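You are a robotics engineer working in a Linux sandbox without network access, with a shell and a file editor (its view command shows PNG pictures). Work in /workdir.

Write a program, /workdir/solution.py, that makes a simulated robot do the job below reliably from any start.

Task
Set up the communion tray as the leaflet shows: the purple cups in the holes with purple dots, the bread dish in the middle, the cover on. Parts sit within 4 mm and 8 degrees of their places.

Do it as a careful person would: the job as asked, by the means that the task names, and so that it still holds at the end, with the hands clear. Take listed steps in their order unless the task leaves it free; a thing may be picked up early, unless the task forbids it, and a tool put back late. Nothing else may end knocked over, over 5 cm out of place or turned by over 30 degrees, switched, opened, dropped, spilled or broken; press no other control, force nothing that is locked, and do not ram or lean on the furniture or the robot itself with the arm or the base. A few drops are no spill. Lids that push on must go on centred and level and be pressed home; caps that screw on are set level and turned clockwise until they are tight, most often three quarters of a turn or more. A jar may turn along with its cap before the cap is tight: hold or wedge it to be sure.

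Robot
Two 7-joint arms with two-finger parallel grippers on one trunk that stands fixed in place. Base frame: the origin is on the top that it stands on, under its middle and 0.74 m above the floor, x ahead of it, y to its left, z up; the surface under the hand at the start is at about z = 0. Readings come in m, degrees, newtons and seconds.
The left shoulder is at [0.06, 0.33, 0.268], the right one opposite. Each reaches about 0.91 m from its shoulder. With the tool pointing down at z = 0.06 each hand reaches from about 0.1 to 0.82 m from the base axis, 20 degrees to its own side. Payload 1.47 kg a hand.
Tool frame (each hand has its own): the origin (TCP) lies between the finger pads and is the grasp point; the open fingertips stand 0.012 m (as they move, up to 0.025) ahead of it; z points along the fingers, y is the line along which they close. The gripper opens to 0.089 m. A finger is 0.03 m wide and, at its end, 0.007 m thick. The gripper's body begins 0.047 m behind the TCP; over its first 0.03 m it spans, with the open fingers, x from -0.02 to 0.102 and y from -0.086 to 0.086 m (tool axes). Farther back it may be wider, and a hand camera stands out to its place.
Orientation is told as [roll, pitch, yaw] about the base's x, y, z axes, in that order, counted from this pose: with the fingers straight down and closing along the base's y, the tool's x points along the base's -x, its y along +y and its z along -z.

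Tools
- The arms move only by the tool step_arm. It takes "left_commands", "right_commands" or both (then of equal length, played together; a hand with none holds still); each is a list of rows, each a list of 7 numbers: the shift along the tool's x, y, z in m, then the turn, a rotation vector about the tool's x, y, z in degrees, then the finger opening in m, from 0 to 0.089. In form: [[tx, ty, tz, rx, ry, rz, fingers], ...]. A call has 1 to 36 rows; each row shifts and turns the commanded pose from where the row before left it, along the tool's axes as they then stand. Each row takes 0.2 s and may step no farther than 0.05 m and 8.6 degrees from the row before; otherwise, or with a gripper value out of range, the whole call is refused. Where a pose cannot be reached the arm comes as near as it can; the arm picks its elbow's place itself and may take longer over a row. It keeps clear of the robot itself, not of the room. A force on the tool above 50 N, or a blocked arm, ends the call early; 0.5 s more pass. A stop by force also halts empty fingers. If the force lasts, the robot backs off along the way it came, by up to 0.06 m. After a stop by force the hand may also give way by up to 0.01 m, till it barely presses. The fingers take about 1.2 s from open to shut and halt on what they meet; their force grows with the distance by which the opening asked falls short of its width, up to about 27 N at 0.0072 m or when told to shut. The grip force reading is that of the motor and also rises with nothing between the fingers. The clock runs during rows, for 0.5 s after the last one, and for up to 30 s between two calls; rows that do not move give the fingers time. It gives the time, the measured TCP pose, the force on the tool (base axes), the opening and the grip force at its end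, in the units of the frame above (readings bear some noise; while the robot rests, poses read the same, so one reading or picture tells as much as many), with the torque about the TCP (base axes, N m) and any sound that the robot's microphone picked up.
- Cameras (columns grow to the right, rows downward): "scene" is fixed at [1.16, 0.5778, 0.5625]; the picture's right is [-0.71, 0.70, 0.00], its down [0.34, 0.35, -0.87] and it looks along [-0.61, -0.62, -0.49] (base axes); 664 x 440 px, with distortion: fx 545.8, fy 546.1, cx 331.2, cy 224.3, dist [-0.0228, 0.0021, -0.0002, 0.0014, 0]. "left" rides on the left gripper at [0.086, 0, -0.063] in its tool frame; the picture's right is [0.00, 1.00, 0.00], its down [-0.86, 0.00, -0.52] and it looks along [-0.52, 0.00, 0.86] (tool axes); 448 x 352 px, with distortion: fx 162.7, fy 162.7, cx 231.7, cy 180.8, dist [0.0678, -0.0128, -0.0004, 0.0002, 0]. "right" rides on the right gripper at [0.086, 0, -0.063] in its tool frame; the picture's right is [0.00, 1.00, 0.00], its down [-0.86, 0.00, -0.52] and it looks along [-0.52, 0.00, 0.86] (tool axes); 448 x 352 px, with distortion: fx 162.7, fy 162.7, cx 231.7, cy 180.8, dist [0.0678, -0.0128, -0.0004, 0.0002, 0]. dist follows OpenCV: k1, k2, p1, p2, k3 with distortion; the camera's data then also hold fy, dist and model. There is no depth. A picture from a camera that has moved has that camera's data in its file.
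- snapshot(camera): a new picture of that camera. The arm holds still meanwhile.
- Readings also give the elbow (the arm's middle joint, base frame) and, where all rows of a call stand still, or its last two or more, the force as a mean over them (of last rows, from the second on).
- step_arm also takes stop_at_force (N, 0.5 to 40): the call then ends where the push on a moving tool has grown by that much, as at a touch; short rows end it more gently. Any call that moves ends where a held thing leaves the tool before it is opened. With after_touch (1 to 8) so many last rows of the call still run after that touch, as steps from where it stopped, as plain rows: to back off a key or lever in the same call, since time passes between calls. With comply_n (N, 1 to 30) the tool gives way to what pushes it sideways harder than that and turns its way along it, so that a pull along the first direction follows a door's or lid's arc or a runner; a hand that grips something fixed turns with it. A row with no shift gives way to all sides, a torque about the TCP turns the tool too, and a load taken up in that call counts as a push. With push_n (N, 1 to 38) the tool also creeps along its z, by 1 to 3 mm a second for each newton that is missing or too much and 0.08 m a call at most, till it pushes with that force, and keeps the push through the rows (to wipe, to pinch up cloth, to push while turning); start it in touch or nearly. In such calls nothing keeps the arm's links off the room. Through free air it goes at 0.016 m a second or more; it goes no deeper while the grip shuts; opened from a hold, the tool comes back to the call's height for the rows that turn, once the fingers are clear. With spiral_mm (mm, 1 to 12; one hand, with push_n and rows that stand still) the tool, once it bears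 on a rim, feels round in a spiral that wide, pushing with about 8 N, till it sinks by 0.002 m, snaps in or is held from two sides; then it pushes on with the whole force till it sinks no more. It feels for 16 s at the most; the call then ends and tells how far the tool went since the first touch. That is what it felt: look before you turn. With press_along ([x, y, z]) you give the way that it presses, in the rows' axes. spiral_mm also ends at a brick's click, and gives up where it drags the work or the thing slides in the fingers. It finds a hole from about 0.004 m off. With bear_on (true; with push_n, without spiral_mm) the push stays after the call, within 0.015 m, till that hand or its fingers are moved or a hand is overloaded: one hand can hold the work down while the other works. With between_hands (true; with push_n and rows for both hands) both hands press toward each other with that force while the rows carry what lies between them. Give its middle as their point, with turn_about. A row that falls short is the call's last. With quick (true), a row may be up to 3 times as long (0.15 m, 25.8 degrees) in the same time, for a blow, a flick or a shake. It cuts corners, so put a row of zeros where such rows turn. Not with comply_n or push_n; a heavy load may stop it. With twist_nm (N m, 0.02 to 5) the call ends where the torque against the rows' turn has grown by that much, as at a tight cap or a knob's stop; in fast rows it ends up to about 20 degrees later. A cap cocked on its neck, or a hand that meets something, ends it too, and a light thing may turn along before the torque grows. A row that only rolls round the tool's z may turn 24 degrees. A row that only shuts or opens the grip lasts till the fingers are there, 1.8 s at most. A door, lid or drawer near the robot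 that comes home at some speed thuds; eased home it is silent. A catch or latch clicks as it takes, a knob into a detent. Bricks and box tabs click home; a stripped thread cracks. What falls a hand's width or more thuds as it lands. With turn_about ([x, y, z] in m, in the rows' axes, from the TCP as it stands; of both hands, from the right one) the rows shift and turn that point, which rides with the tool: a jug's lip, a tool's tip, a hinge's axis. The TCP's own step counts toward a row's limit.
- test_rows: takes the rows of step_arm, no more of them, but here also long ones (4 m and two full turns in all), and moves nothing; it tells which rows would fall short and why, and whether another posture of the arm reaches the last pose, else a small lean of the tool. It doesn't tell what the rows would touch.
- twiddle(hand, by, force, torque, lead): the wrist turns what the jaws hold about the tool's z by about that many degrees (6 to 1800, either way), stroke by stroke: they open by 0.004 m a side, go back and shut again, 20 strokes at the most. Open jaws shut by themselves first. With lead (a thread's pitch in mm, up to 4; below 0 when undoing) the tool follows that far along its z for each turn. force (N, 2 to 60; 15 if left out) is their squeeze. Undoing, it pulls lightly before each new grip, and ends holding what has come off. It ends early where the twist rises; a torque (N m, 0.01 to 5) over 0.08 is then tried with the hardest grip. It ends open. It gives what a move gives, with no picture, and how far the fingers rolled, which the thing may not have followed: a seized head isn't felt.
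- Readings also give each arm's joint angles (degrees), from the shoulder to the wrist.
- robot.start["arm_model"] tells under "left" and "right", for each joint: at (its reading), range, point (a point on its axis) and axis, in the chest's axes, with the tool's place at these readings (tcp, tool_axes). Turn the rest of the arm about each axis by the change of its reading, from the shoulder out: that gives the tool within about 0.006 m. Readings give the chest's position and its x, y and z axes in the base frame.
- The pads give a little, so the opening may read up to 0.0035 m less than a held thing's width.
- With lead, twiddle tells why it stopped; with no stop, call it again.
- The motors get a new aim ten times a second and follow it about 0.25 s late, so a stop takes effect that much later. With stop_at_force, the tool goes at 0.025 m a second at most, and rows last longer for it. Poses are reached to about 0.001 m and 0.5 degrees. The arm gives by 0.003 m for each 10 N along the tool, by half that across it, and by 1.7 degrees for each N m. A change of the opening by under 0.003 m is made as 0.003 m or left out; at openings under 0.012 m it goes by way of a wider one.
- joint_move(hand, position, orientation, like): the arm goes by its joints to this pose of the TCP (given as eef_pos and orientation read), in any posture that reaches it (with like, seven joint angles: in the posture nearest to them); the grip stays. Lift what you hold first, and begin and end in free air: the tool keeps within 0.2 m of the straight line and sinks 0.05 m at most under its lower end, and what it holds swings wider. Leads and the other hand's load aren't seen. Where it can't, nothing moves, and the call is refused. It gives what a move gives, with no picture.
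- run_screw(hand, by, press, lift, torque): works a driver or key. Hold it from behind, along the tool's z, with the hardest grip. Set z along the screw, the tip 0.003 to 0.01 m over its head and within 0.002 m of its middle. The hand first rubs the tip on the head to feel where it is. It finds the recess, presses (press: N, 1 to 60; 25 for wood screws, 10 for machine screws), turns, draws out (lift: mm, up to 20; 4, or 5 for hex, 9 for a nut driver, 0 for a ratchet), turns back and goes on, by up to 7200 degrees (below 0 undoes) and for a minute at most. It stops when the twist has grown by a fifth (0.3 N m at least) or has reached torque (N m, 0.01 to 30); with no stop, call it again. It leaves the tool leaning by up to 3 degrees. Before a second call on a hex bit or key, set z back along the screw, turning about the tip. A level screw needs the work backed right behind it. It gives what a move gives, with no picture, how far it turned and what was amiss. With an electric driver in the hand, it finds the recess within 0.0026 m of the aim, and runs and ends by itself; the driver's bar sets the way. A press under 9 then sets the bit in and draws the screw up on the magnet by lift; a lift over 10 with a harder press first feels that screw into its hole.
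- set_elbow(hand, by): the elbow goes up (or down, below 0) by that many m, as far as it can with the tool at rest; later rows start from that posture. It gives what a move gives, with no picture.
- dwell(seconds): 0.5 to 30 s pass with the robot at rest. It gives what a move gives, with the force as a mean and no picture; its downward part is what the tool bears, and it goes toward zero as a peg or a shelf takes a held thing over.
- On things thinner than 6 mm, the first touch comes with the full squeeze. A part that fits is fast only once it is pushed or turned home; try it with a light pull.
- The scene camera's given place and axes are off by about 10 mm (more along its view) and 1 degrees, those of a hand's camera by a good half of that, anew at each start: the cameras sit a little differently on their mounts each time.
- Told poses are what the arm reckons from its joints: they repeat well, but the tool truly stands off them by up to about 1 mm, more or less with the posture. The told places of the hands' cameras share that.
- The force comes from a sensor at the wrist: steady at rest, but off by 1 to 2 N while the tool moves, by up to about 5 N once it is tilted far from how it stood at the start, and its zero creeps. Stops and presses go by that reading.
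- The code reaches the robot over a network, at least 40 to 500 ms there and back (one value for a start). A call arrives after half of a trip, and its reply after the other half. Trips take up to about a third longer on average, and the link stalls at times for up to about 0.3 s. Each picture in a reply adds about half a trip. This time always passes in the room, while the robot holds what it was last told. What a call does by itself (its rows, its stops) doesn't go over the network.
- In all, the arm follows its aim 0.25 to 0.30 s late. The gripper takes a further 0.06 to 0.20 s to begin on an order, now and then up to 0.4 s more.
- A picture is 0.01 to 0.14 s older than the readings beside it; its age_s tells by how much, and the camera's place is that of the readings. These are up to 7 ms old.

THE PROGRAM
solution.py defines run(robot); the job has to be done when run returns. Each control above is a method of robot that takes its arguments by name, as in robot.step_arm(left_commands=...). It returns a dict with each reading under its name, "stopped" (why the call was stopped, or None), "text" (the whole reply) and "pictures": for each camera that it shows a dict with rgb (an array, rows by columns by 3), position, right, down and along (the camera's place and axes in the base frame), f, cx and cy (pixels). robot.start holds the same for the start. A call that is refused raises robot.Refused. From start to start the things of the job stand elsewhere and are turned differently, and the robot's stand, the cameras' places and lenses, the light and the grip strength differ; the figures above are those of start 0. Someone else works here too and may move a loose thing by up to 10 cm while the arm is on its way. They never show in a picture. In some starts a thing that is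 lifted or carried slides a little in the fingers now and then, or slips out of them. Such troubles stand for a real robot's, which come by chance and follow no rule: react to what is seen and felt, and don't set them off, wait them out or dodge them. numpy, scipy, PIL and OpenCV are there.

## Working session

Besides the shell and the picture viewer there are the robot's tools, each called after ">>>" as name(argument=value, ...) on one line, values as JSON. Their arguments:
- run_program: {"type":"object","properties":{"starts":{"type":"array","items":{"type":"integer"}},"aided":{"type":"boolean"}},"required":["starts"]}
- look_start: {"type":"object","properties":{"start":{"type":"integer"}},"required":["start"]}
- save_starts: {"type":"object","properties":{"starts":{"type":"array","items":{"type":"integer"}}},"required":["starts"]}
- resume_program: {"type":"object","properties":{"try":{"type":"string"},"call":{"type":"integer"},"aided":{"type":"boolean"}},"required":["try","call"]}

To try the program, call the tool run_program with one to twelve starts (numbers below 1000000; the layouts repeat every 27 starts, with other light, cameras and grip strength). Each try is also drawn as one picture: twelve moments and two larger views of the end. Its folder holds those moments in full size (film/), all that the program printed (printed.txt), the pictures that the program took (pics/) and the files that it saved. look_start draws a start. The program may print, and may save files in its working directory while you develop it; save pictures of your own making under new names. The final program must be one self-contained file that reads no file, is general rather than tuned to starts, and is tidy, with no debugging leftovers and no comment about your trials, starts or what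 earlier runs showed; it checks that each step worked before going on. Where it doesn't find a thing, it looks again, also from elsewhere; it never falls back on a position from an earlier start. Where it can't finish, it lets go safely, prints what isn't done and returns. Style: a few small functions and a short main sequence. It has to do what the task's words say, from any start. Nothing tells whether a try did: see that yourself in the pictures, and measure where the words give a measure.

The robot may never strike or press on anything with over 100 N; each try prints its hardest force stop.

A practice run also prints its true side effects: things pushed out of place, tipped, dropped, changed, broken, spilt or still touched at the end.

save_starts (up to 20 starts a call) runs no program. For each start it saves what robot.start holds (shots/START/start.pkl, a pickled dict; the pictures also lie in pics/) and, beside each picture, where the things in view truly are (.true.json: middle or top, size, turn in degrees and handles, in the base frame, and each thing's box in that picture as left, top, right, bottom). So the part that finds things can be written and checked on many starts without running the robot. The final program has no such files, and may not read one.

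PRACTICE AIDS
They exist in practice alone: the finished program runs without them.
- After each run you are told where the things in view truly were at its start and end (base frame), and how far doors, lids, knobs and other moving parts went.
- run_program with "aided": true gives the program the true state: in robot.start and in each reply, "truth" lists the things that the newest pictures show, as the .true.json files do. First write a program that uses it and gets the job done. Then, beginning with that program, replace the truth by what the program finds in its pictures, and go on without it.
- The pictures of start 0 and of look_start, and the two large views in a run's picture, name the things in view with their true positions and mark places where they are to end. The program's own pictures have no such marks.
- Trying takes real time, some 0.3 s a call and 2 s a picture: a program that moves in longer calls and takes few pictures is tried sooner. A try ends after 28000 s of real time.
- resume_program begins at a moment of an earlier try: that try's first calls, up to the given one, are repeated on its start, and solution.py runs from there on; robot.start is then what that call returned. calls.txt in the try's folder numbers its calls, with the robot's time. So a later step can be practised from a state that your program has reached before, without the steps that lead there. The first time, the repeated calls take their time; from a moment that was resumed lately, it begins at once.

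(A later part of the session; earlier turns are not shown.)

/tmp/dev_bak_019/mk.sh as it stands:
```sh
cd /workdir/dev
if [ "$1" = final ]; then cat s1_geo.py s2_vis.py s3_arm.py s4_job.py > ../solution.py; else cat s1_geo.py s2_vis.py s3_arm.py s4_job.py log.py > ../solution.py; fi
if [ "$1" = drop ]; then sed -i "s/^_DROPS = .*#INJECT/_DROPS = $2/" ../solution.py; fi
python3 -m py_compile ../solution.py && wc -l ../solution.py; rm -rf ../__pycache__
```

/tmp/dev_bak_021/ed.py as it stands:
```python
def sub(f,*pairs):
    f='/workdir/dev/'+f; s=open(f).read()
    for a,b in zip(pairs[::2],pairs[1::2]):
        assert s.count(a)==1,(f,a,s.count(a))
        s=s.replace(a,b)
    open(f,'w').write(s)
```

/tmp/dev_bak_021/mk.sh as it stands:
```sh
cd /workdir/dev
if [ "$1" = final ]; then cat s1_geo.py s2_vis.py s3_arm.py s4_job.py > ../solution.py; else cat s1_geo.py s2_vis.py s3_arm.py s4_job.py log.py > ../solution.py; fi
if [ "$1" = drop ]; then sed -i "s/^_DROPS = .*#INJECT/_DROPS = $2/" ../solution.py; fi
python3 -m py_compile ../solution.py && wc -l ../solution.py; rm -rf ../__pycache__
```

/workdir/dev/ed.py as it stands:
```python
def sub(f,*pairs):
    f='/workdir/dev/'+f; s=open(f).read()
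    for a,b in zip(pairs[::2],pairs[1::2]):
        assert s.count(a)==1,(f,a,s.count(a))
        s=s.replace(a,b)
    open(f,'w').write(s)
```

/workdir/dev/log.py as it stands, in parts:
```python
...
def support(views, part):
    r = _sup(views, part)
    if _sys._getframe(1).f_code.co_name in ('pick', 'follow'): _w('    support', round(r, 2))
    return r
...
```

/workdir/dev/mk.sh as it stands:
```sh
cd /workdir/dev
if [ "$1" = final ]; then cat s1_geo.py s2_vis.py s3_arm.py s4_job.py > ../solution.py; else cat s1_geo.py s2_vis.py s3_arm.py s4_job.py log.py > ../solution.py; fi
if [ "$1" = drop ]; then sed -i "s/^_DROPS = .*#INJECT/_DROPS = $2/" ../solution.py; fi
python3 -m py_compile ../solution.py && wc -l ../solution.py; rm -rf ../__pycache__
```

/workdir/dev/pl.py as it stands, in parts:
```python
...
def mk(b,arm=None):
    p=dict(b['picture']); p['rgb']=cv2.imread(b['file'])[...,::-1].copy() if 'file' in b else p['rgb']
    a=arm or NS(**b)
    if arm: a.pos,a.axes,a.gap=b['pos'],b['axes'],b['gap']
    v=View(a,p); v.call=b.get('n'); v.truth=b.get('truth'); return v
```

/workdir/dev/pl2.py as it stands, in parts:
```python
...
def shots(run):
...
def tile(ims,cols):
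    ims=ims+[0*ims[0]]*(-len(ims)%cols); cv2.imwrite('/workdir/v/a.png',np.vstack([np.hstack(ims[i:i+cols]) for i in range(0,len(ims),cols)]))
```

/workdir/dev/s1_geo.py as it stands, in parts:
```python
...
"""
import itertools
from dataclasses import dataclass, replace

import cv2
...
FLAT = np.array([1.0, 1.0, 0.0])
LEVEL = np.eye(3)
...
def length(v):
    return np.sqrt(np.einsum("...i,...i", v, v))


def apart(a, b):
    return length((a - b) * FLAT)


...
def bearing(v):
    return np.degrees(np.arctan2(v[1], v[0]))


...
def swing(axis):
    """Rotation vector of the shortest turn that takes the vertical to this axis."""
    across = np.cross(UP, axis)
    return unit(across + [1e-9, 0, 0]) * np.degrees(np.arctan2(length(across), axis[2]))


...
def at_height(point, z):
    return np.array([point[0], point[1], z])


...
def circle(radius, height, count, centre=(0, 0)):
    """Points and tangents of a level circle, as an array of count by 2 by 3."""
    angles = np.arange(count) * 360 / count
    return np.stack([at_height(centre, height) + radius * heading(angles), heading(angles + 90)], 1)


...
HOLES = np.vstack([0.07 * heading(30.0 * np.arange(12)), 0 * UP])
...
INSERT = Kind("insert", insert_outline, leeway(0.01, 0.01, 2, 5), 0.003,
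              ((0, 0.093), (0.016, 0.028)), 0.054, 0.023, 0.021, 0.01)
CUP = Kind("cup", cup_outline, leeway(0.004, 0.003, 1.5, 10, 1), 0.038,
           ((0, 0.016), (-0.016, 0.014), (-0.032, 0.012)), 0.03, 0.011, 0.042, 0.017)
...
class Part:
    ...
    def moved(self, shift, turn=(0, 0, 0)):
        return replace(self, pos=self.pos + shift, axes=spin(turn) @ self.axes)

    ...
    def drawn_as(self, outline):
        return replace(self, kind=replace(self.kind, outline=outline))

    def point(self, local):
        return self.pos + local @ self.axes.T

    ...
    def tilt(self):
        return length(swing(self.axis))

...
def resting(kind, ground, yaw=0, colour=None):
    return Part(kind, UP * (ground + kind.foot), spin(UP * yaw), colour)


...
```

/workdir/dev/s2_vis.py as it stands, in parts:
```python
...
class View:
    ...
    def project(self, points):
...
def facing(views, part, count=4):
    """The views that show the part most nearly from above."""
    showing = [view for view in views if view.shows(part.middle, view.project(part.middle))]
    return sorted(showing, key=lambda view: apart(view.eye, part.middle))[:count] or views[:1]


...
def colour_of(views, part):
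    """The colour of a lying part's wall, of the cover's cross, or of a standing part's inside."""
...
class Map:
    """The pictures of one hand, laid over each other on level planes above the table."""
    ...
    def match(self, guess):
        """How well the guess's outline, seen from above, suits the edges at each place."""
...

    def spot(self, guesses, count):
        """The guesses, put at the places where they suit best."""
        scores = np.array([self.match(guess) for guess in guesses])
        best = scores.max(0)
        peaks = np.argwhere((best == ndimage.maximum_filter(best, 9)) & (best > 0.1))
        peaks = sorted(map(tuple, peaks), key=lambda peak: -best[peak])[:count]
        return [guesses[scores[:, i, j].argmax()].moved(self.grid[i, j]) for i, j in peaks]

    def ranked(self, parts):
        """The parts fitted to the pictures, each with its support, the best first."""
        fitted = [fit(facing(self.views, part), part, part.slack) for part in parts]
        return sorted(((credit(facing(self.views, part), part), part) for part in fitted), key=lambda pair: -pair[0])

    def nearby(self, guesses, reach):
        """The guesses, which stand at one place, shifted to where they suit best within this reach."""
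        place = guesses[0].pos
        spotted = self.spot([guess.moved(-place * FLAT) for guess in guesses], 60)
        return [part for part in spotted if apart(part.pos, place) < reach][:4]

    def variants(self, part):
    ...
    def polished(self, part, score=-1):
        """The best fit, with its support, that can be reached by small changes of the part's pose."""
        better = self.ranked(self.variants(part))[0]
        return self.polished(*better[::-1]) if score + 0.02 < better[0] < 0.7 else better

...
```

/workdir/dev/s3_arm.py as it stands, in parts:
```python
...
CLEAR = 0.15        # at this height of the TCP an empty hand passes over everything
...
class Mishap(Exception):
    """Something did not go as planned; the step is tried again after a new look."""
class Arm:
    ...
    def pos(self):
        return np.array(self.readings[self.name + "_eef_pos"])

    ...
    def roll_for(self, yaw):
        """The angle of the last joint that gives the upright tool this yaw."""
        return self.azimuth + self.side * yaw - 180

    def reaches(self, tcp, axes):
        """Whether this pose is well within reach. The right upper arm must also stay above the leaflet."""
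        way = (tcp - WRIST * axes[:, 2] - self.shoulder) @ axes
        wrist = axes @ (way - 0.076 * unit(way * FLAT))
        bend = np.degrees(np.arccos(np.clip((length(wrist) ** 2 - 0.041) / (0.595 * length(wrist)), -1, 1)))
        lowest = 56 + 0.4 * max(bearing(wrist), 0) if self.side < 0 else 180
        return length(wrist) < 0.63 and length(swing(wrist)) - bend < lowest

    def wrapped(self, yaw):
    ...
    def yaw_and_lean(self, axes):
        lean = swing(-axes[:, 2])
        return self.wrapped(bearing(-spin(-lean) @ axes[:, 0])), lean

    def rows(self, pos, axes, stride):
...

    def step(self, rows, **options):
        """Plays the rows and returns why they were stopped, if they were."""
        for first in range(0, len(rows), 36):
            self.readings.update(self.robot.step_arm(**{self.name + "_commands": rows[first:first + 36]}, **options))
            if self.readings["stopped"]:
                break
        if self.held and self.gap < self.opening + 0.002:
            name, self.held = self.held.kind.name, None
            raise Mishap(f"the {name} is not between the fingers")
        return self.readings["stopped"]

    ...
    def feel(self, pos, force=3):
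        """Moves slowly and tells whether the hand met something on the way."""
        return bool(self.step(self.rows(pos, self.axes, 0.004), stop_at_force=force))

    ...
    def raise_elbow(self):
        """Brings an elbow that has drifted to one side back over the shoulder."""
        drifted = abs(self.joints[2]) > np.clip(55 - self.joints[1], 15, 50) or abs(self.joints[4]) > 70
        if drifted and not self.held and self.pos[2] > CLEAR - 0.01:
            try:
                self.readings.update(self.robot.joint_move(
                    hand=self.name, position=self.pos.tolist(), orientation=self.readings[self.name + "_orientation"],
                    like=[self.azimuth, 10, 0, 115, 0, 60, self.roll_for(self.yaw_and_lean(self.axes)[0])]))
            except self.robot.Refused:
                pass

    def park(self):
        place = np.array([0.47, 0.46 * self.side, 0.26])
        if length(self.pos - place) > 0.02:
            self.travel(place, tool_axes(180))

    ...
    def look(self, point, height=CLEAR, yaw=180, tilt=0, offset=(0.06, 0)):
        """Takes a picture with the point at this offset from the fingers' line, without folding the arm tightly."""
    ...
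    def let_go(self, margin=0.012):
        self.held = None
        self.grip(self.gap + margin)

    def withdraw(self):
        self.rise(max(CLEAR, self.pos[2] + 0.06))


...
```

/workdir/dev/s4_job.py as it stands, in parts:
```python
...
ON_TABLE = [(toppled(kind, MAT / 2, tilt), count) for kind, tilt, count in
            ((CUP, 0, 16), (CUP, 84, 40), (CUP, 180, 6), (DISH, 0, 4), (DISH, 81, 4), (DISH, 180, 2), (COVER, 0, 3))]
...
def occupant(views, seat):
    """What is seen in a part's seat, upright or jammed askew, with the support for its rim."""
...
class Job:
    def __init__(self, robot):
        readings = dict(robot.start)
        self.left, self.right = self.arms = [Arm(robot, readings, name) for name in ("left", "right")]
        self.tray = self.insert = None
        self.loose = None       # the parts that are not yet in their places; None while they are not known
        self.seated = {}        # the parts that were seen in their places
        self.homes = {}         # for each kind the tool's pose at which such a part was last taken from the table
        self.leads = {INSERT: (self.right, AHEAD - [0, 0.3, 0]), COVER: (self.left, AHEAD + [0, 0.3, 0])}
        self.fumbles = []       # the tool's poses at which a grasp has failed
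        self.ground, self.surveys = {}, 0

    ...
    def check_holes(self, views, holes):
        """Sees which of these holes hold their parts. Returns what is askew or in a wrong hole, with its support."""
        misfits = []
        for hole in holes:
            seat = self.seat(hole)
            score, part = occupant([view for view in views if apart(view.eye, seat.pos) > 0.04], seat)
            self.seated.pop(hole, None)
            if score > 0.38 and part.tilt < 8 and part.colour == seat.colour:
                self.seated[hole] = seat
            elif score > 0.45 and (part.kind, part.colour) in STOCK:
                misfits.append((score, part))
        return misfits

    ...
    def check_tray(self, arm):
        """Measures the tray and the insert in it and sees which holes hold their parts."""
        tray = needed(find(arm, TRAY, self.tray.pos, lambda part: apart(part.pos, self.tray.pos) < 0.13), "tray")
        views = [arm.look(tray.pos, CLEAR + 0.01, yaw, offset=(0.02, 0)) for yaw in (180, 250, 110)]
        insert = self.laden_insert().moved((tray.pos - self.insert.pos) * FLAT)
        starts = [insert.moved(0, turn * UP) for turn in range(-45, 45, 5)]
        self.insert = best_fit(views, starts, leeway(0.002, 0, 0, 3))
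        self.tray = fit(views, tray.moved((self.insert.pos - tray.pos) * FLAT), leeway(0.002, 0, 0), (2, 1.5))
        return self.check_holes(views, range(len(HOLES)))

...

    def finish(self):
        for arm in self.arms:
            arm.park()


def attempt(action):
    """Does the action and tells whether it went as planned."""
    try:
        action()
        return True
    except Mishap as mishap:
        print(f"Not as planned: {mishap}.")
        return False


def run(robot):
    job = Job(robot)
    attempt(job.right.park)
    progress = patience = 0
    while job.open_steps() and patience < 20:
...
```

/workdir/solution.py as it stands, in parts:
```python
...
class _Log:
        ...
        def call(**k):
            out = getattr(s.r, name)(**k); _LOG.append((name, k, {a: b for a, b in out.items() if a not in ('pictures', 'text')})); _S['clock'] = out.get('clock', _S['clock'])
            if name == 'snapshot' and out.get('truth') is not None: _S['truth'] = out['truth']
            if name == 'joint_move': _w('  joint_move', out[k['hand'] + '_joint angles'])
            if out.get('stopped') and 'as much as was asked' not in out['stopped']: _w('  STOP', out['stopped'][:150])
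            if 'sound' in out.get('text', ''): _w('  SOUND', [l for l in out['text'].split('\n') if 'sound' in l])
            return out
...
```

```bash
cd /workdir; cat dev/hd.py; cat > /tmp/h1.py <<'E'
exec(open('/workdir/dev/pl2.py').read())
ims=[]
for run,n,hole in (('021_start0',1827,1),('021_start4',1854,5),('021_start10',None,11)):
    B=shots(run)
    if n is None:
        n=[int(l.split()[1][1:]) for l in open(f'/workdir/runs/{run}/log.txt') if 'holes' in l and re.search(r"'0\.(4|50|51|52)\d?w', '0\.\d\d[gw]'\]",l)][0]
    V=[mk(B[k]) for k in sorted(B) if k<n][-3:]
    o=[o for v in V for o in v.truth if 'insert' in o['name']][0]
    ins=resting(INSERT,.018,(o['yaw']+45)%90-45).moved(np.array(o['centre'])*FLAT)
    seat=Part(CUP,at_height(ins.point(HOLES[hole]),CUP.seat),LEVEL,'white')
    sc,p=occupant([v for v in V if apart(v.eye,seat.pos)>.04],seat)
    rim=p.drawn_as(lambda eye:[circle(.495*.03,0,40)])
    print(run,sc,[(round(support([v],rim),2),apart(v.eye,seat.pos).round(3)) for v in V])
    for v in V:
        u=np.round(v.project(seat.pos)).astype(int); im=np.pad(v.picture['rgb'][...,::-1],((50,50),(50,50),(0,0)))[u[1]:u[1]+100,u[0]:u[0]+100]
        ims.append(cv2.resize(im,None,fx=3,fy=3,interpolation=cv2.INTER_CUBIC))
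tile(ims,3)
E
python3 /tmp/h1.py
```

```text
import sys; sys.path.insert(0,'/workdir/dev')
exec(''.join(open(f'/workdir/dev/{n}.py').read() for n in ('s1_geo','s2_vis','s3_arm','s4_job')))
from dv import *
def crop(v,p,half,zoom,gain=1):
    im=cv2.resize(np.clip(v.picture['rgb'][...,::-1]*float(gain),0,255).astype(np.uint8),None,fx=zoom,fy=zoom,interpolation=cv2.INTER_CUBIC)
    return cv2.getRectSubPix(im,(2*half*zoom,2*half*zoom),tuple(map(float,np.clip((v.project(p)+.5)*zoom,0,[448*zoom-1,352*zoom-1]))))
def tru(v,name,near=None):
    T=[o for o in v.truth if name in o['name']]
    return min(T,key=lambda o:0 if near is None else length(o['centre']-near)) if T else None
def surveys(run):
    V,arms,T=load(run,globals()); G=[]
    for v in V:
        if abs(v.tcp[2]-.18)<.008:
            if G and G[-1][-1].arm is v.arm and v.call-G[-1][-1].call<8: G[-1].append(v)
            else: G.append([v])
    return [g for g in G if len(g)>=8]
def truths(g):
    T=[]
    for v in g:
        for o in v.truth:
            if any(k in o['name'] for k in('n cup','dish','cover')) and not any(o['name']==q['name'] and length(np.subtract(o['centre'],q['centre']))<.005 for q in T): T.append(o)
    return T
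def centre(p): return p.point(UP*{'cup':-.019,'bread dish':-.016,'tray':-.014,'insert':.0065,'cover':-.042}[p.kind.name])
021_start0 0.5610214878598625 [(np.float64(0.6), np.float64(0.038)), (np.float64(0.46), np.float64(0.046)), (np.float64(0.61), np.float64(0.108))]
021_start4 0.36246979927875494 [(np.float64(0.32), np.float64(0.132)), (np.float64(0.49), np.float64(0.086)), (np.float64(0.2), np.float64(0.129))]
021_start10 0.6371867374220322 [(np.float64(0.57), np.float64(0.03)), (np.float64(0.68), np.float64(0.101)), (np.float64(0.53), np.float64(0.054))]
```

View /workdir/v/a.png

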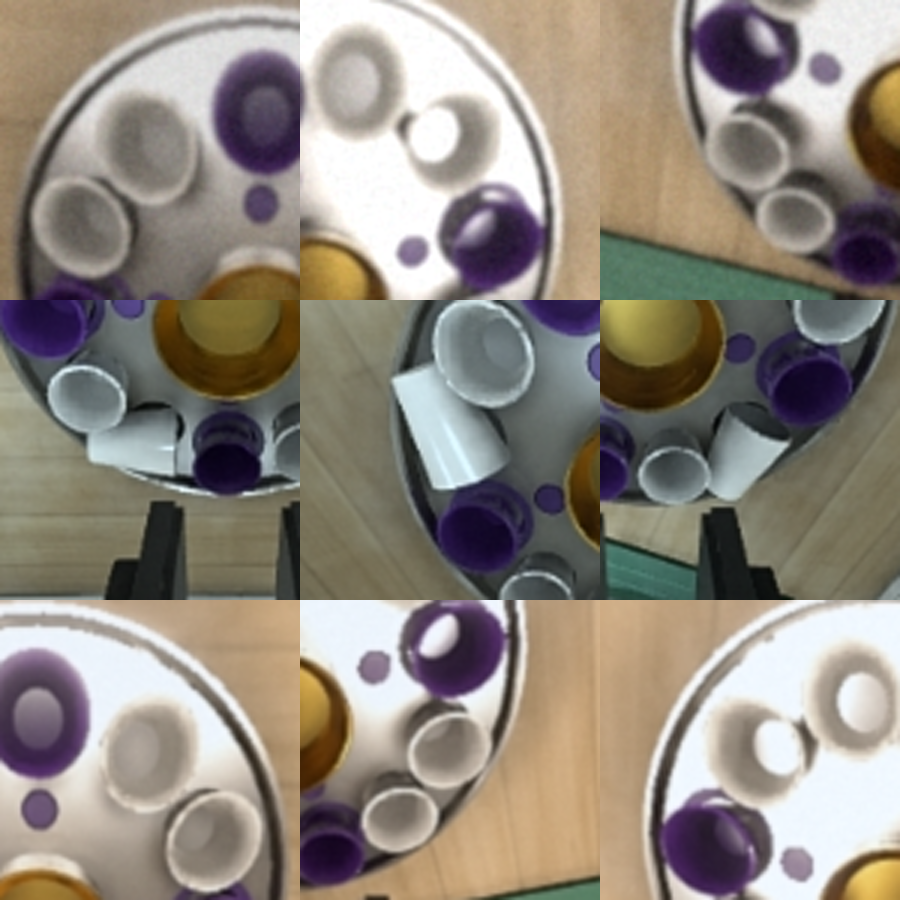

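```bash
cd /workdir/dev; python3 - <<'E'
from ed import sub
sub('s4_job.py',
'''        self.homes = {} ''','''        self.proven = set()     # the holes that were seen filled at some time; they need less evidence
        self.homes = {} ''',
'''            if score > 0.38 and part.tilt < 8 and part.colour == seat.colour:
                self.seated[hole] = seat
            elif score > 0.45 and''','''            if score > (0.38 if hole in self.proven else 0.47) and part.tilt < 8 and part.colour == seat.colour:
                self.seated[hole] = seat
                self.proven.add(hole)
            elif score > 0.47 and''',
'''        views = [arm.look(tray.pos, CLEAR + 0.01, yaw, offset=(0.02, 0)) for yaw in (180, 250, 110)]
''','''        yaws = np.array([180, 250, 110]) + 20 * (self.surveys % 3 - 1)
        views = [arm.look(tray.pos, CLEAR + 0.01, yaw, offset=(0.02, 0)) for yaw in yaws]
''')
E
cd ..; grep -h MISSED runs/02[01]*/log.txt | grep -v "from tray 0.0" | cut -c1-140; grep MISSED runs/021_start7/log.txt;  cat > /tmp/c1.py <<'E'
exec(open('/workdir/dev/pl2.py').read())
run='021_start7'; B=shots(run)
n=[int(l.split()[1][1:]) for l in open(f'/workdir/runs/{run}/log.txt') if 'MISSED' in l and 'cover' in l][0]
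K=[k for k in sorted(B) if k<n and B[k]['name']=='left' and abs(B[k]['pos'][2]-.18)<.008][-9:]
print(n,K); V=[mk(B[k]) for k in K]; ch=Map(V)
for sc,p in ch.ranked(ch.spot(*ON_TABLE[-1])):
    s2,q=ch.polished(p); print(round(sc,2),round(support(facing(V,p),p),2),p.pos.round(3),p.tilt.round(),'->',round(s2,2),q.pos.round(3),q.tilt.round(),colour_of(facing(V,q),q))
print([o for v in V for o in v.truth if 'cover' in o['name']][0])
E
python3 /tmp/c1.py
```

```text
1225.6 #927 MISSED tray cover [0.446, 0.307, 0.058] 0 from tray 0.358
1225.6 #927 MISSED tray cover [0.446, 0.307, 0.058] 0 from tray 0.358
927 [869, 872, 875, 878, 881, 884, 887, 890, 894]
0.42 0.63 [ 0.533 -0.051  0.096] 1.0 -> 0.55 [ 0.542 -0.054  0.105] 4.0 white
0.37 0.48 [ 0.534 -0.036  0.095] 2.0 -> 0.59 [ 0.526 -0.037  0.095] 10.0 white
0.25 0.53 [0.443 0.311 0.098] 2.0 -> 0.31 [0.443 0.312 0.101] 3.0 gold
{'name': 'tray cover', 'centre': [0.446, 0.307, 0.058], 'size': [0.205, 0.205, 0.104], 'yaw': 88.0, 'tilt': 0, 'foot_top_z': [0.006, 0.11]}
```

```bash
cd /workdir/dev; python3 - <<'E'
from ed import sub
sub('s2_vis.py',
'''    def spot(self, guesses, count):
        """The guesses, put at the places where they suit best."""
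        scores = np.array([self.match(guess) for guess in guesses])
        best = scores.max(0)
        peaks = np.argwhere((best == ndimage.maximum_filter(best, 9)) & (best > 0.1))
''','''    def spot(self, guesses, count, region=True):
        """The guesses, put at the places where they suit best."""
        scores = np.array([self.match(guess) for guess in guesses])
        best = scores.max(0)
        peaks = np.argwhere((best == ndimage.maximum_filter(best, 9)) & (best > 0.1) & region)
''',
'''        spotted = self.spot([guess.moved(-place * FLAT) for guess in guesses], 60)
        return [part for part in spotted if apart(part.pos, place) < reach][:4]
''','''        return self.spot([guess.moved(-place * FLAT) for guess in guesses], 4, apart(self.grid, place) < reach)
''')
E
cd ..; python3 /tmp/c1.py; cat dev/u35.py | head -40
```

```text
927 [869, 872, 875, 878, 881, 884, 887, 890, 894]
0.42 0.63 [ 0.533 -0.051  0.096] 1.0 -> 0.54 [ 0.545 -0.053  0.099] 7.0 white
0.37 0.48 [ 0.534 -0.036  0.095] 2.0 -> 0.58 [ 0.526 -0.037  0.095] 6.0 white
0.25 0.53 [0.443 0.311 0.098] 2.0 -> 0.67 [0.444 0.307 0.101] 0.0 gold
{'name': 'tray cover', 'centre': [0.446, 0.307, 0.058], 'size': [0.205, 0.205, 0.104], 'yaw': 88.0, 'tilt': 0, 'foot_top_z': [0.006, 0.11]}
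exec(open('/workdir/dev/pl.py').read())
from multiprocessing import Pool
CS=pickle.load(open('table19.pkl','rb')); cv2.setNumThreads(1)
def job(i):
    c=CS[i]; t0=time.process_time(); F=[]
    for h in('right','left'): F+=[(s,p) for s,p in loose_parts(Map([mk(b) for b in c[h]]),ON_TABLE) if apart(p.middle,c['tray'])>.1]
    F.sort(key=lambda x:-x[0]); out=[]
    for t,tilt in c['truth']:
        near=[(s,p) for s,p in F if apart(p.middle,t)<.02]
        if not near: out.append(f'MISS{t.round(3)}t{tilt}'); continue
        s,p=near[0]
        if s<.55 or abs(p.tilt-tilt)>12 or length(p.middle-t)>.006: out.append(f'weak{t.round(3)}t{tilt}:{s:.2f},t{p.tilt:.0f},{length(p.middle-t)*1000:.0f}mm')
    cov=[p for s,p in F if p.kind is COVER][:1]
    bad=[f'{s:.2f}{p.colour[0]}{p.middle.round(2)}t{p.tilt:.0f}' for s,p in F if p.kind is not COVER and all(apart(p.middle,t)>.024 for t,_ in c['truth']) and not any(overlap(p,q) for q in cov)][:1]
    return f"{i} {c['run'][9:]} {time.process_time()-t0:.0f}s {out} false {bad}"
if __name__=='__main__':
    for i in eval(sys.argv[1]): print(job(i),flush=True)
```

```bash
cd /workdir/dev; timeout 550 python3 u35.py "range(0,61,6)" 2>&1 | cut -c1-200; sh mk.sh
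```

```text
0 0 19s [] false []
6 0 18s [] false []
12 13 16s [] false ['0.38p[ 0.46 -0.11  0.02]t175']
18 15 19s [] false []
24 4 17s [] false []
30 7 15s [] false []
36 9 17s [] false ['0.36w[0.67 0.11 0.01]t79']
42 14 16s [] false []
48 3 16s ['weak[ 0.488 -0.192  0.013]t84:0.48,t82,0mm'] false []
54 2 19s [] false []
60 5 18s [] false []
1299 ../solution.py
```

>>> run_program(starts=[5,14,15,2,9,13,7], aided=true)

```text
start 5: the program ran to its end; ended at 924 s after 529 calls; force stops 0; side effects: none; picture: runs/022_start5/film.png
truly, at the start (base frame, m): communion tray middle [0.521, -0.054, 0.014], turned 85.0 degrees; cup insert middle [0.463, -0.348, 0.015], turned 90.0 degrees; communion cup middle [0.649, -0.37, 0.025], turned -1.0 degrees; communion cup middle [0.692, -0.284, 0.025], turned 137.0 degrees; communion cup middle [0.697, -0.489, 0.019], turned -131.0 degrees; communion cup middle [0.601, -0.381, 0.025], turned 90.0 degrees; communion cup middle [0.534, -0.518, 0.013], turned 20.0 degrees; communion cup middle [0.601, -0.315, 0.025], turned 90.0 degrees; communion cup middle [0.671, 0.333, 0.025], turned -43.0 degrees; communion cup middle [0.692, 0.231, 0.025], turned 1.0 degrees; communion cup middle [0.52, 0.329, 0.025], turned 161.0 degrees; communion cup middle [0.622, 0.132, 0.025], turned -100.0 degrees; communion cup middle [0.609, 0.18, 0.025], turned 91.0 degrees; communion cup middle [0.595, 0.229, 0.025], turned -94.0 degrees; bread dish middle [0.63, -0.448, 0.022], turned 90.0 degrees; tray cover middle [0.444, 0.18, 0.058], turned -174.0 degrees
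truly, at the end (base frame, m): communion tray middle [0.521, -0.054, 0.014], turned 85.0 degrees; tray cover middle [0.522, -0.053, 0.073], turned 90.0 degrees; drain board middle [0.525, -0.348, 0.003], turned 90.0 degrees; drain board middle [0.532, 0.211, 0.003], turned 91.0 degrees
Not as planned: the cup is not where it was.
The tray is set up.

start 14: the program ran to its end; ended at 823 s after 608 calls; force stops 0; side effects: none; picture: runs/022_start14/film.png
truly, at the start (base frame, m): communion tray middle [0.511, -0.033, 0.014], turned 96.0 degrees; cup insert middle [0.415, -0.368, 0.015], turned 107.0 degrees; communion cup middle [0.726, -0.376, 0.012], turned -96.0 degrees; communion cup middle [0.673, -0.198, 0.025], turned 81.0 degrees; communion cup middle [0.661, -0.287, 0.025], turned -85.0 degrees; communion cup middle [0.601, -0.331, 0.025], turned 90.0 degrees; communion cup middle [0.601, -0.198, 0.025], turned 90.0 degrees; communion cup middle [0.601, -0.265, 0.025], turned 90.0 degrees; communion cup middle [0.731, 0.325, 0.012], turned 98.0 degrees; communion cup middle [0.651, 0.134, 0.025], turned 87.0 degrees; communion cup middle [0.682, 0.27, 0.025], turned -88.0 degrees; communion cup middle [0.593, 0.148, 0.025], turned -147.0 degrees; communion cup middle [0.591, 0.204, 0.025], turned 87.0 degrees; communion cup middle [0.606, 0.262, 0.025], turned -31.0 degrees; bread dish middle [0.584, -0.446, 0.02], turned 51.0 degrees; tray cover middle [0.441, 0.323, 0.058], turned -92.0 degrees
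truly, at the end (base frame, m): communion tray middle [0.512, -0.033, 0.014], turned 96.0 degrees; tray cover middle [0.511, -0.034, 0.073], turned 90.0 degrees; drain board middle [0.525, -0.298, 0.003], turned 90.0 degrees; drain board middle [0.517, 0.241, 0.003], turned 87.0 degrees
Not as planned: the cup is not where it was.
Not as planned: the bread dish is not between the fingers.
The tray is set up.

start 15: the program ran to its end; ended at 1495 s after 849 calls; force stops 0; side effects: none; picture: runs/022_start15/film.png
truly, at the start (base frame, m): communion tray middle [0.535, -0.029, 0.014], turned 100.0 degrees; cup insert middle [0.412, -0.381, 0.015], turned -65.0 degrees; communion cup middle [0.724, -0.438, 0.013], turned -111.0 degrees; communion cup middle [0.684, -0.204, 0.025], turned -117.0 degrees; communion cup middle [0.665, -0.331, 0.025], turned 90.0 degrees; communion cup middle [0.59, -0.316, 0.025], turned -91.0 degrees; communion cup middle [0.601, -0.198, 0.025], turned 90.0 degrees; communion cup middle [0.601, -0.265, 0.025], turned 90.0 degrees; communion cup middle [0.671, 0.34, 0.025], turned 4.0 degrees; communion cup middle [0.68, 0.161, 0.025], turned -132.0 degrees; communion cup middle [0.66, 0.236, 0.025], turned -170.0 degrees; communion cup middle [0.594, 0.148, 0.025], turned 92.0 degrees; communion cup middle [0.592, 0.215, 0.025], turned 92.0 degrees; communion cup middle [0.589, 0.281, 0.025], turned 92.0 degrees; bread dish middle [0.63, -0.398, 0.022], turned 90.0 degrees; tray cover middle [0.452, 0.243, 0.058], turned 92.0 degrees
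truly, at the end (base frame, m): communion tray middle [0.535, -0.029, 0.014], turned 100.0 degrees; tray cover middle [0.536, -0.03, 0.073], turned 90.0 degrees; drain board middle [0.525, -0.298, 0.003], turned 90.0 degrees; drain board middle [0.514, 0.245, 0.003], turned 92.0 degrees
Not as planned: the cup is not where it was.
Not as planned: the cup is not between the fingers.
Not as planned: the fingers met something on the way to the cup.
Not as planned: the cup is not between the fingers.
Not as planned: the bread dish is not between the fingers.
The tray is set up.

start 2: the program ran to its end; ended at 760 s after 585 calls; force stops 0; side effects: none; picture: runs/022_start2/film.png
truly, at the start (base frame, m): communion tray middle [0.519, -0.028, 0.014], turned 104.0 degrees; cup insert middle [0.452, -0.306, 0.015], turned 89.0 degrees; communion cup middle [0.654, -0.276, 0.025], turned 89.0 degrees; communion cup middle [0.655, -0.209, 0.025], turned 89.0 degrees; communion cup middle [0.72, -0.341, 0.013], turned 106.0 degrees; communion cup middle [0.509, -0.434, 0.025], turned 135.0 degrees; communion cup middle [0.576, -0.225, 0.025], turned -180.0 degrees; communion cup middle [0.583, -0.352, 0.025], turned -7.0 degrees; communion cup middle [0.62, 0.347, 0.025], turned 93.0 degrees; communion cup middle [0.699, 0.175, 0.019], turned 108.0 degrees; communion cup middle [0.666, 0.269, 0.025], turned -43.0 degrees; communion cup middle [0.579, 0.146, 0.025], turned 87.0 degrees; communion cup middle [0.59, 0.23, 0.025], turned -179.0 degrees; communion cup middle [0.587, 0.279, 0.025], turned 87.0 degrees; bread dish middle [0.646, -0.458, 0.02], turned -144.0 degrees; tray cover middle [0.446, 0.255, 0.058], turned 87.0 degrees
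truly, at the end (base frame, m): communion tray middle [0.519, -0.028, 0.014], turned 104.0 degrees; tray cover middle [0.52, -0.029, 0.073], turned -90.0 degrees; drain board middle [0.514, -0.307, 0.003], turned 89.0 degrees; drain board middle [0.509, 0.251, 0.003], turned 87.0 degrees
Not as planned: the cup is not where it was.
Not as planned: the cup is not where it was.
The tray is set up.

start 9: the program ran to its end; ended at 607 s after 440 calls; force stops 0; side effects: none; picture: runs/022_start9/film.png
truly, at the start (base frame, m): communion tray middle [0.449, -0.077, 0.014], turned 84.0 degrees; cup insert middle [0.443, -0.35, 0.015], turned -178.0 degrees; communion cup middle [0.581, -0.512, 0.019], turned -5.0 degrees; communion cup middle [0.681, -0.261, 0.025], turned -120.0 degrees; communion cup middle [0.657, -0.32, 0.025], turned 123.0 degrees; communion cup middle [0.601, -0.381, 0.025], turned 90.0 degrees; communion cup middle [0.601, -0.248, 0.025], turned 90.0 degrees; communion cup middle [0.601, -0.315, 0.025], turned 90.0 degrees; communion cup middle [0.687, 0.227, 0.025], turned -67.0 degrees; communion cup middle [0.665, 0.088, 0.025], turned 90.0 degrees; communion cup middle [0.68, 0.303, 0.025], turned -138.0 degrees; communion cup middle [0.601, 0.088, 0.025], turned 90.0 degrees; communion cup middle [0.615, 0.271, 0.025], turned 171.0 degrees; communion cup middle [0.601, 0.221, 0.025], turned 90.0 degrees; bread dish middle [0.655, -0.448, 0.022], turned 156.0 degrees; tray cover middle [0.462, 0.188, 0.058], turned 90.0 degrees
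truly, at the end (base frame, m): communion tray middle [0.449, -0.077, 0.014], turned 84.0 degrees; tray cover middle [0.45, -0.078, 0.073], turned 90.0 degrees; drain board middle [0.525, -0.348, 0.003], turned 90.0 degrees; drain board middle [0.525, 0.188, 0.003], turned 90.0 degrees
The tray is set up.

start 13: the program ran to its end; ended at 808 s after 593 calls; force stops 0; side effects: none; picture: runs/022_start13/film.png
truly, at the start (base frame, m): communion tray middle [0.467, -0.009, 0.014], turned 90.0 degrees; cup insert middle [0.434, -0.327, 0.015], turned 80.0 degrees; communion cup middle [0.733, -0.217, 0.012], turned -79.0 degrees; communion cup middle [0.659, -0.336, 0.025], turned -28.0 degrees; communion cup middle [0.729, -0.402, 0.012], turned 64.0 degrees; communion cup middle [0.601, -0.331, 0.025], turned 90.0 degrees; communion cup middle [0.601, -0.198, 0.025], turned 90.0 degrees; communion cup middle [0.601, -0.265, 0.025], turned 90.0 degrees; communion cup middle [0.721, 0.328, 0.013], turned 100.0 degrees; communion cup middle [0.681, 0.36, 0.025], turned 176.0 degrees; communion cup middle [0.675, 0.2, 0.025], turned -68.0 degrees; communion cup middle [0.614, 0.164, 0.025], turned 96.0 degrees; communion cup middle [0.608, 0.23, 0.025], turned 96.0 degrees; communion cup middle [0.598, 0.328, 0.025], turned -48.0 degrees; bread dish middle [0.671, -0.463, 0.016], turned -6.0 degrees; tray cover middle [0.441, 0.284, 0.058], turned 5.0 degrees
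truly, at the end (base frame, m): communion tray middle [0.467, -0.009, 0.014], turned 90.0 degrees; tray cover middle [0.465, -0.009, 0.073], turned -90.0 degrees; drain board middle [0.525, -0.298, 0.003], turned 90.0 degrees; drain board middle [0.529, 0.255, 0.003], turned 96.0 degrees
Not as planned: the cup is not where it was.
The tray is set up.

start 7: the program ran to its end; ended at 828 s after 498 calls; force stops 0; side effects: none; picture: runs/022_start7/film.png
truly, at the start (base frame, m): communion tray middle [0.539, -0.039, 0.014], turned 3.0 degrees; cup insert middle [0.45, -0.371, 0.015], turned 160.0 degrees; communion cup middle [0.665, -0.265, 0.025], turned 90.0 degrees; communion cup middle [0.665, -0.198, 0.025], turned 90.0 degrees; communion cup middle [0.682, -0.469, 0.019], turned -106.0 degrees; communion cup middle [0.601, -0.331, 0.025], turned 90.0 degrees; communion cup middle [0.58, -0.192, 0.025], turned -95.0 degrees; communion cup middle [0.601, -0.265, 0.025], turned 90.0 degrees; communion cup middle [0.559, 0.147, 0.025], turned 98.0 degrees; communion cup middle [0.667, 0.269, 0.025], turned 51.0 degrees; communion cup middle [0.595, 0.355, 0.025], turned 175.0 degrees; communion cup middle [0.61, 0.142, 0.025], turned 88.0 degrees; communion cup middle [0.612, 0.209, 0.025], turned 88.0 degrees; communion cup middle [0.615, 0.275, 0.025], turned 88.0 degrees; bread dish middle [0.663, -0.397, 0.022], turned -104.0 degrees; tray cover middle [0.446, 0.307, 0.058], turned 88.0 degrees
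truly, at the end (base frame, m): communion tray middle [0.539, -0.039, 0.014], turned 3.0 degrees; tray cover middle [0.541, -0.04, 0.073], turned -90.0 degrees; drain board middle [0.525, -0.298, 0.003], turned 90.0 degrees; drain board middle [0.537, 0.244, 0.003], turned 88.0 degrees
Not as planned: the cup is not where it was.
The tray is set up.
```

```bash
cd /workdir; python3 dev/fin.py 022; for s in 14 15; do echo == $s; grep -B9 -A3 -E "MISHAP the (bread|fingers|cup is not bet)" runs/022_start$s/log.txt | cut -c1-200; done
```

```text
/022_start13 12 cups off 1.4 tilt 0 z 0.023 | dish [('1.0', 0, 0.037)] | insert 90.0 0.0 | cover -90.0 0 2.0
/022_start14 12 cups off 2.4 tilt 0 z 0.023 | dish [('0.0', 0, 0.037)] | insert 90.0 1.4 | cover 90.0 0 1.4
/022_start15 12 cups off 2.3 tilt 0 z 0.023 | dish [('1.0', 0, 0.037)] | insert -89.0 1.4 | cover 90.0 0 1.4
s/022_start2 12 cups off 1.7 tilt 0 z 0.023 | dish [('0.0', 0, 0.037)] | insert 90.0 1.0 | cover -90.0 0 1.4
s/022_start5 12 cups off 1.7 tilt 0 z 0.023 | dish [('1.0', 0, 0.037)] | insert 90.0 1.0 | cover 90.0 0 1.4
s/022_start7 12 cups off 2.2 tilt 0 z 0.023 | dish [('1.0', 0, 0.037)] | insert 179.0 0.0 | cover -90.0 0 2.2
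s/022_start9 12 cups off 2.0 tilt 0 z 0.023 | dish [('1.0', 0, 0.037)] | insert 180.0 0.0 | cover 90.0 0 1.4
== 14
 639.6 #637   inspect.polished [] -> [0.858 <gold bread dish [ 0.5844 -0.4466  0.0202] t9 b1 d[ 0.4 -0.6  0.2] t11 y51.0>]
 639.6 #637   pick.best_grasp [right] -> [0.012 [ 0.5848 -0.4503  0.0439] M]
 644.5 #641   pick.fit [[v633 v636 v640]] -> <gold bread dish [ 0.5845 -0.4465  0.0202] t8 b1 d[ 0.5 -0.5  0.2] t11 y51.0>
 644.5 #641     support 0.69
 644.5 #641     support 0.85
 647.6 #643   feel False [ 0.1 -0.5  0.3] z 0.0443
 649.7 #644   grip 0.047 0.0556 27.1 [0.4, -0.2, 0.3]
 649.7 #644 place [ right  -90.000]
 651.0 #645   STOP stopped in row 2 (right hand): the held thing left the tool; the commanded pose is now the measured one
 651.0 #645 MISHAP the bread dish is not between the fingers
 651.0 #645 recover []
 715.1 #704   find.polished [] -> [0.811 < tray [ 0.5134 -0.0319  0.0141] t0 b0 d[1.4 1.1 0.1] t0 y96.0>]
 715.1 #704   find.polished [] -> [0.228 < tray [0.5335 0.0011 0.014 ] t0 b0 FALSE>]
== 15
 495.8 #385   inspect.polished [] -> [0.889 <purple cup [ 0.4677 -0.3408  0.0238] t1 b-0 d[-0.3  0.2 -1.2] t0 y19.0>]
 495.8 #385   pick.best_grasp [right] -> [0.012 [ 0.4677 -0.3412  0.0538] M]
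 501.4 #389   pick.fit [[v381 v384 v388]] -> <purple cup [ 0.4682 -0.341   0.0253] t1 b-0 d[0.2 0.  0.3] t0 y19.0>
 501.4 #389     support 0.7
 501.4 #389     support 0.88
 505.7 #391   feel False [-0.5 -0.9 -0.3] z 0.055
 508.1 #392   grip 0.023 0.0293 21.6 [0.0, -0.6, -0.1]
 508.1 #392 place [ right  -89.634]
 512.1 #394   STOP stopped in row 8 (right hand): the held thing left the tool; the commanded pose is now the measured one
 512.1 #394 MISHAP the cup is not between the fingers
 512.1 #394   MOVE right [ 0.467 -0.029  0.111] [ -0.1 -20.   -0.1] [5.3, 15.2, 30.4, 121.0, -10.4, 46.0, -48.2]
 512.1 #394 recover []
 589.4 #453   find.polished [] -> [0.851 < tray [ 0.5356 -0.0284  0.0141] t0 b0 d[0.6 0.6 0.1] t0 y100.0>]
--
 606.8 #463 shift [ right <purple cup [ 0.4961 -0.1377  0.0117] t85 b-47 d[ 0.1  1.3 -1.3] t84 y29.0>]
 606.8 #463   shift.free_spot [right] -> [[ 0.5005 -0.322   0.006 ] ]
 606.8 #463 pick [ right <purple cup [ 0.4961 -0.1377  0.0117] t85 b-47 d[ 0.1  1.3 -1.3] t84 y29.0>]
 612.4 #469   inspect.polished [] -> [0.761 <purple cup [ 0.4963 -0.1383  0.0117] t84 b-47 d[ 0.3  0.7 -1.3] t84 y29.0>]
 612.4 #469   pick.best_grasp [right] -> [-0.002 [ 0.4912 -0.1431  0.0263] M]
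 618.0 #473   pick.fit [[v465 v468 v472]] -> <purple cup [ 0.4963 -0.1384  0.0138] t82 b-47 d[0.3 0.6 0.8] t84 y29.0>
 618.0 #473     support 0.62
 618.0 #473     support 0.72
 621.4 #475   feel True [-0.4  0.8 21.3] z 0.0502
 621.4 #475 MISHAP the fingers met something on the way to the cup
 621.4 #475 recover []
 630.9 #481   joint_move [28.0, 21.1, 0.7, 97.6, 0.0, 61.3, 28.5]
 699.9 #535   find.polished [] -> [0.857 < tray [ 0.536  -0.0283  0.0142] t0 b0 d[1.  0.7 0.2] t0 y100.0>]
--
1046.3 #805   inspect.polished [] -> [0.875 <white cup [0.5878 0.2811 0.0242] t2 b2 d[-1.2  0.1 -0.8] t0 y92.0>]
1046.3 #805   pick.best_grasp [left] -> [0.012 [0.5889 0.2809 0.0541] M]
1050.5 #809   pick.fit [[v801 v804 v808]] -> <white cup [0.5882 0.2809 0.0238] t2 b3 d[-0.8 -0.1 -1.2] t0 y92.0>
1050.5 #809     support 0.55
1050.5 #809     support 0.87
1054.7 #811   feel False [-1.1  0.1 -0.2] z 0.0536
1056.6 #812   grip 0.023 0.0317 27.6 [0.0, 0.2, -0.4]
1056.6 #812 place [ left  240.145]
1060.3 #814   STOP stopped in row 7 (left hand): the held thing left the tool; the commanded pose is now the measured one
1060.3 #814 MISHAP the cup is not between the fingers
1060.3 #814   MOVE left [0.475 0.006 0.127] [19.5 43.2  1.3] [33.3, 15.6, -0.4, 114.5, -0.1, 49.8, 91.4]
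1060.3 #814 recover []
1135.2 #874   find.polished [] -> [0.842 < tray [ 0.5369 -0.0278  0.0143] t0 b0 d[1.9 1.2 0.3] t0 y100.0>]
--
1264.6 #960   inspect.polished [] -> [0.938 <gold bread dish [ 0.6308 -0.3972  0.0234] t2 b0 d[0.8 0.8 1.4] t0 y90.0>]
1264.6 #960   pick.best_grasp [right] -> [0.012 [ 0.6316 -0.397   0.0473] M]
1270.2 #964   pick.fit [[v956 v959 v963]] -> <gold bread dish [ 0.6303 -0.397   0.0218] t1 b0 d[ 0.3  1.  -0.2] t0 y90.0>
1270.2 #964     support 0.73
1270.2 #964     support 0.94
1274.4 #966   feel False [ 0.4  0.6 -0.5] z 0.0453
1276.9 #967   grip 0.047 0.0557 27.1 [0.1, -0.5, 0.2]
1276.9 #967 place [ right  -90.000]
1281.0 #969   STOP stopped in row 9 (right hand): the held thing left the tool; the commanded pose is now the measured one
1281.0 #969 MISHAP the bread dish is not between the fingers
1281.0 #969   MOVE right [ 0.537 -0.027  0.102] [ 19.9 -73.9   0.2] [6.1, 23.9, 20.7, 109.2, -12.2, 48.0, -56.2]
1281.0 #969 recover []
1355.9 #1028   find.polished [] -> [0.808 < tray [ 0.536  -0.0284  0.0142] t0 b0 d[1.  0.6 0.2] t0 y100.0>]
```

```bash
cd /workdir/dev; python3 - <<'E'
from ed import sub
sub('s4_job.py',
'''    def finish(self):
        for arm in self.arms:
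            arm.park()


def attempt(action):
    """Does the action and tells whether it went as planned."""
    try:
        action()
        return True
    except Mishap as mishap:
        print(f"Not as planned: {mishap}.")
        return False
''','''    def finish(self):
        """Sets down what could not be put back and takes the hands away."""
        for arm in self.arms:
            if arm.held:
                arm.feel(at_height(arm.pos, 0.02))
                arm.let_go()
                arm.withdraw()
            arm.park()


def attempt(action):
    """Does the action and tells whether it went as planned."""
    try:
        action()
        return True
    except Mishap as mishap:
        print(f"Not as planned: {mishap}.")
        return False
''')
sub('s3_arm.py',
'''            self.readings.update(self.robot.step_arm(**{self.name + "_commands": rows[first:first + 36]}, **options))
            if self.readings["stopped"]:
''','''            if self.call(self.robot.step_arm, **{self.name + "_commands": rows[first:first + 36]}, **options):
''',
'''    def step(self, rows, **options):
''','''    def call(self, control, **arguments):
        """Runs one of the robot's controls, keeps its readings and returns why it was stopped, if it was."""
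        try:
            self.readings.update(control(**arguments))
        except self.robot.Refused as refusal:
            raise Mishap(f"the {self.name} arm refuses to move ({refusal})") from refusal
        return self.readings["stopped"]

    def step(self, rows, **options):
''',
'''            try:
                self.readings.update(self.robot.joint_move(
                    hand=self.name, position=self.pos.tolist(), orientation=self.readings[self.name + "_orientation"],
                    like=[self.azimuth, 10, 0, 115, 0, 60, self.roll_for(self.yaw_and_lean(self.axes)[0])]))
            except self.robot.Refused:
                pass
''','''            posture = [self.azimuth, 10, 0, 115, 0, 60, self.roll_for(self.yaw_and_lean(self.axes)[0])]
            with suppress(Mishap):
                self.call(self.robot.joint_move, hand=self.name, position=self.pos.tolist(),
                          orientation=self.readings[self.name + "_orientation"], like=posture)
''',
'''        lowest = 56 + 0.4 * max(bearing(wrist), 0) if self.side < 0 else 180
        return length(wrist) < 0.63 and length(swing(wrist)) - bend < lowest
''','''        dip_limit = 56 + 0.4 * max(bearing(wrist), 0) if self.side < 0 else 180
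        return length(wrist) < 0.63 and length(swing(wrist)) - bend < dip_limit
''')
sub('s1_geo.py','import itertools\n','import itertools\nfrom contextlib import suppress\n')
E
sh mk.sh final; cd ..; awk 'length>120{print FILENAME": "FNR": "length}' solution.py; python3 -m pyflakes solution.py 2>&1 | head; python3 - <<'E'
import re,ast
s=open('/workdir/solution.py').read(); t=ast.parse(s)
names=[n.name for n in ast.walk(t) if isinstance(n,(ast.FunctionDef,ast.ClassDef))]+[x.id for n in t.body if isinstance(n,ast.Assign) for tt in n.targets for x in ast.walk(tt) if isinstance(x,ast.Name)]
print([n for n in names if len(re.findall(r'\b'+n+r'\b',s))<2])
print(sorted(((n.end_lineno-n.lineno+1,n.name) for n in ast.walk(t) if isinstance(n,ast.FunctionDef)),reverse=True)[:10])
E
grep -n -i -E "start|trial|debug|run [0-9]" solution.py | grep -E '#|"""'
```

```text
1189 ../solution.py
python3.13: No module named pyflakes
['run']
[(30, 'fit'), (24, 'pick'), (22, 'set_on_tray'), (20, 'shift'), (19, 'grasps'), (18, 'survey'), (18, 'place'), (15, 'fill'), (14, 'ready'), (14, 'calibrate')]
```

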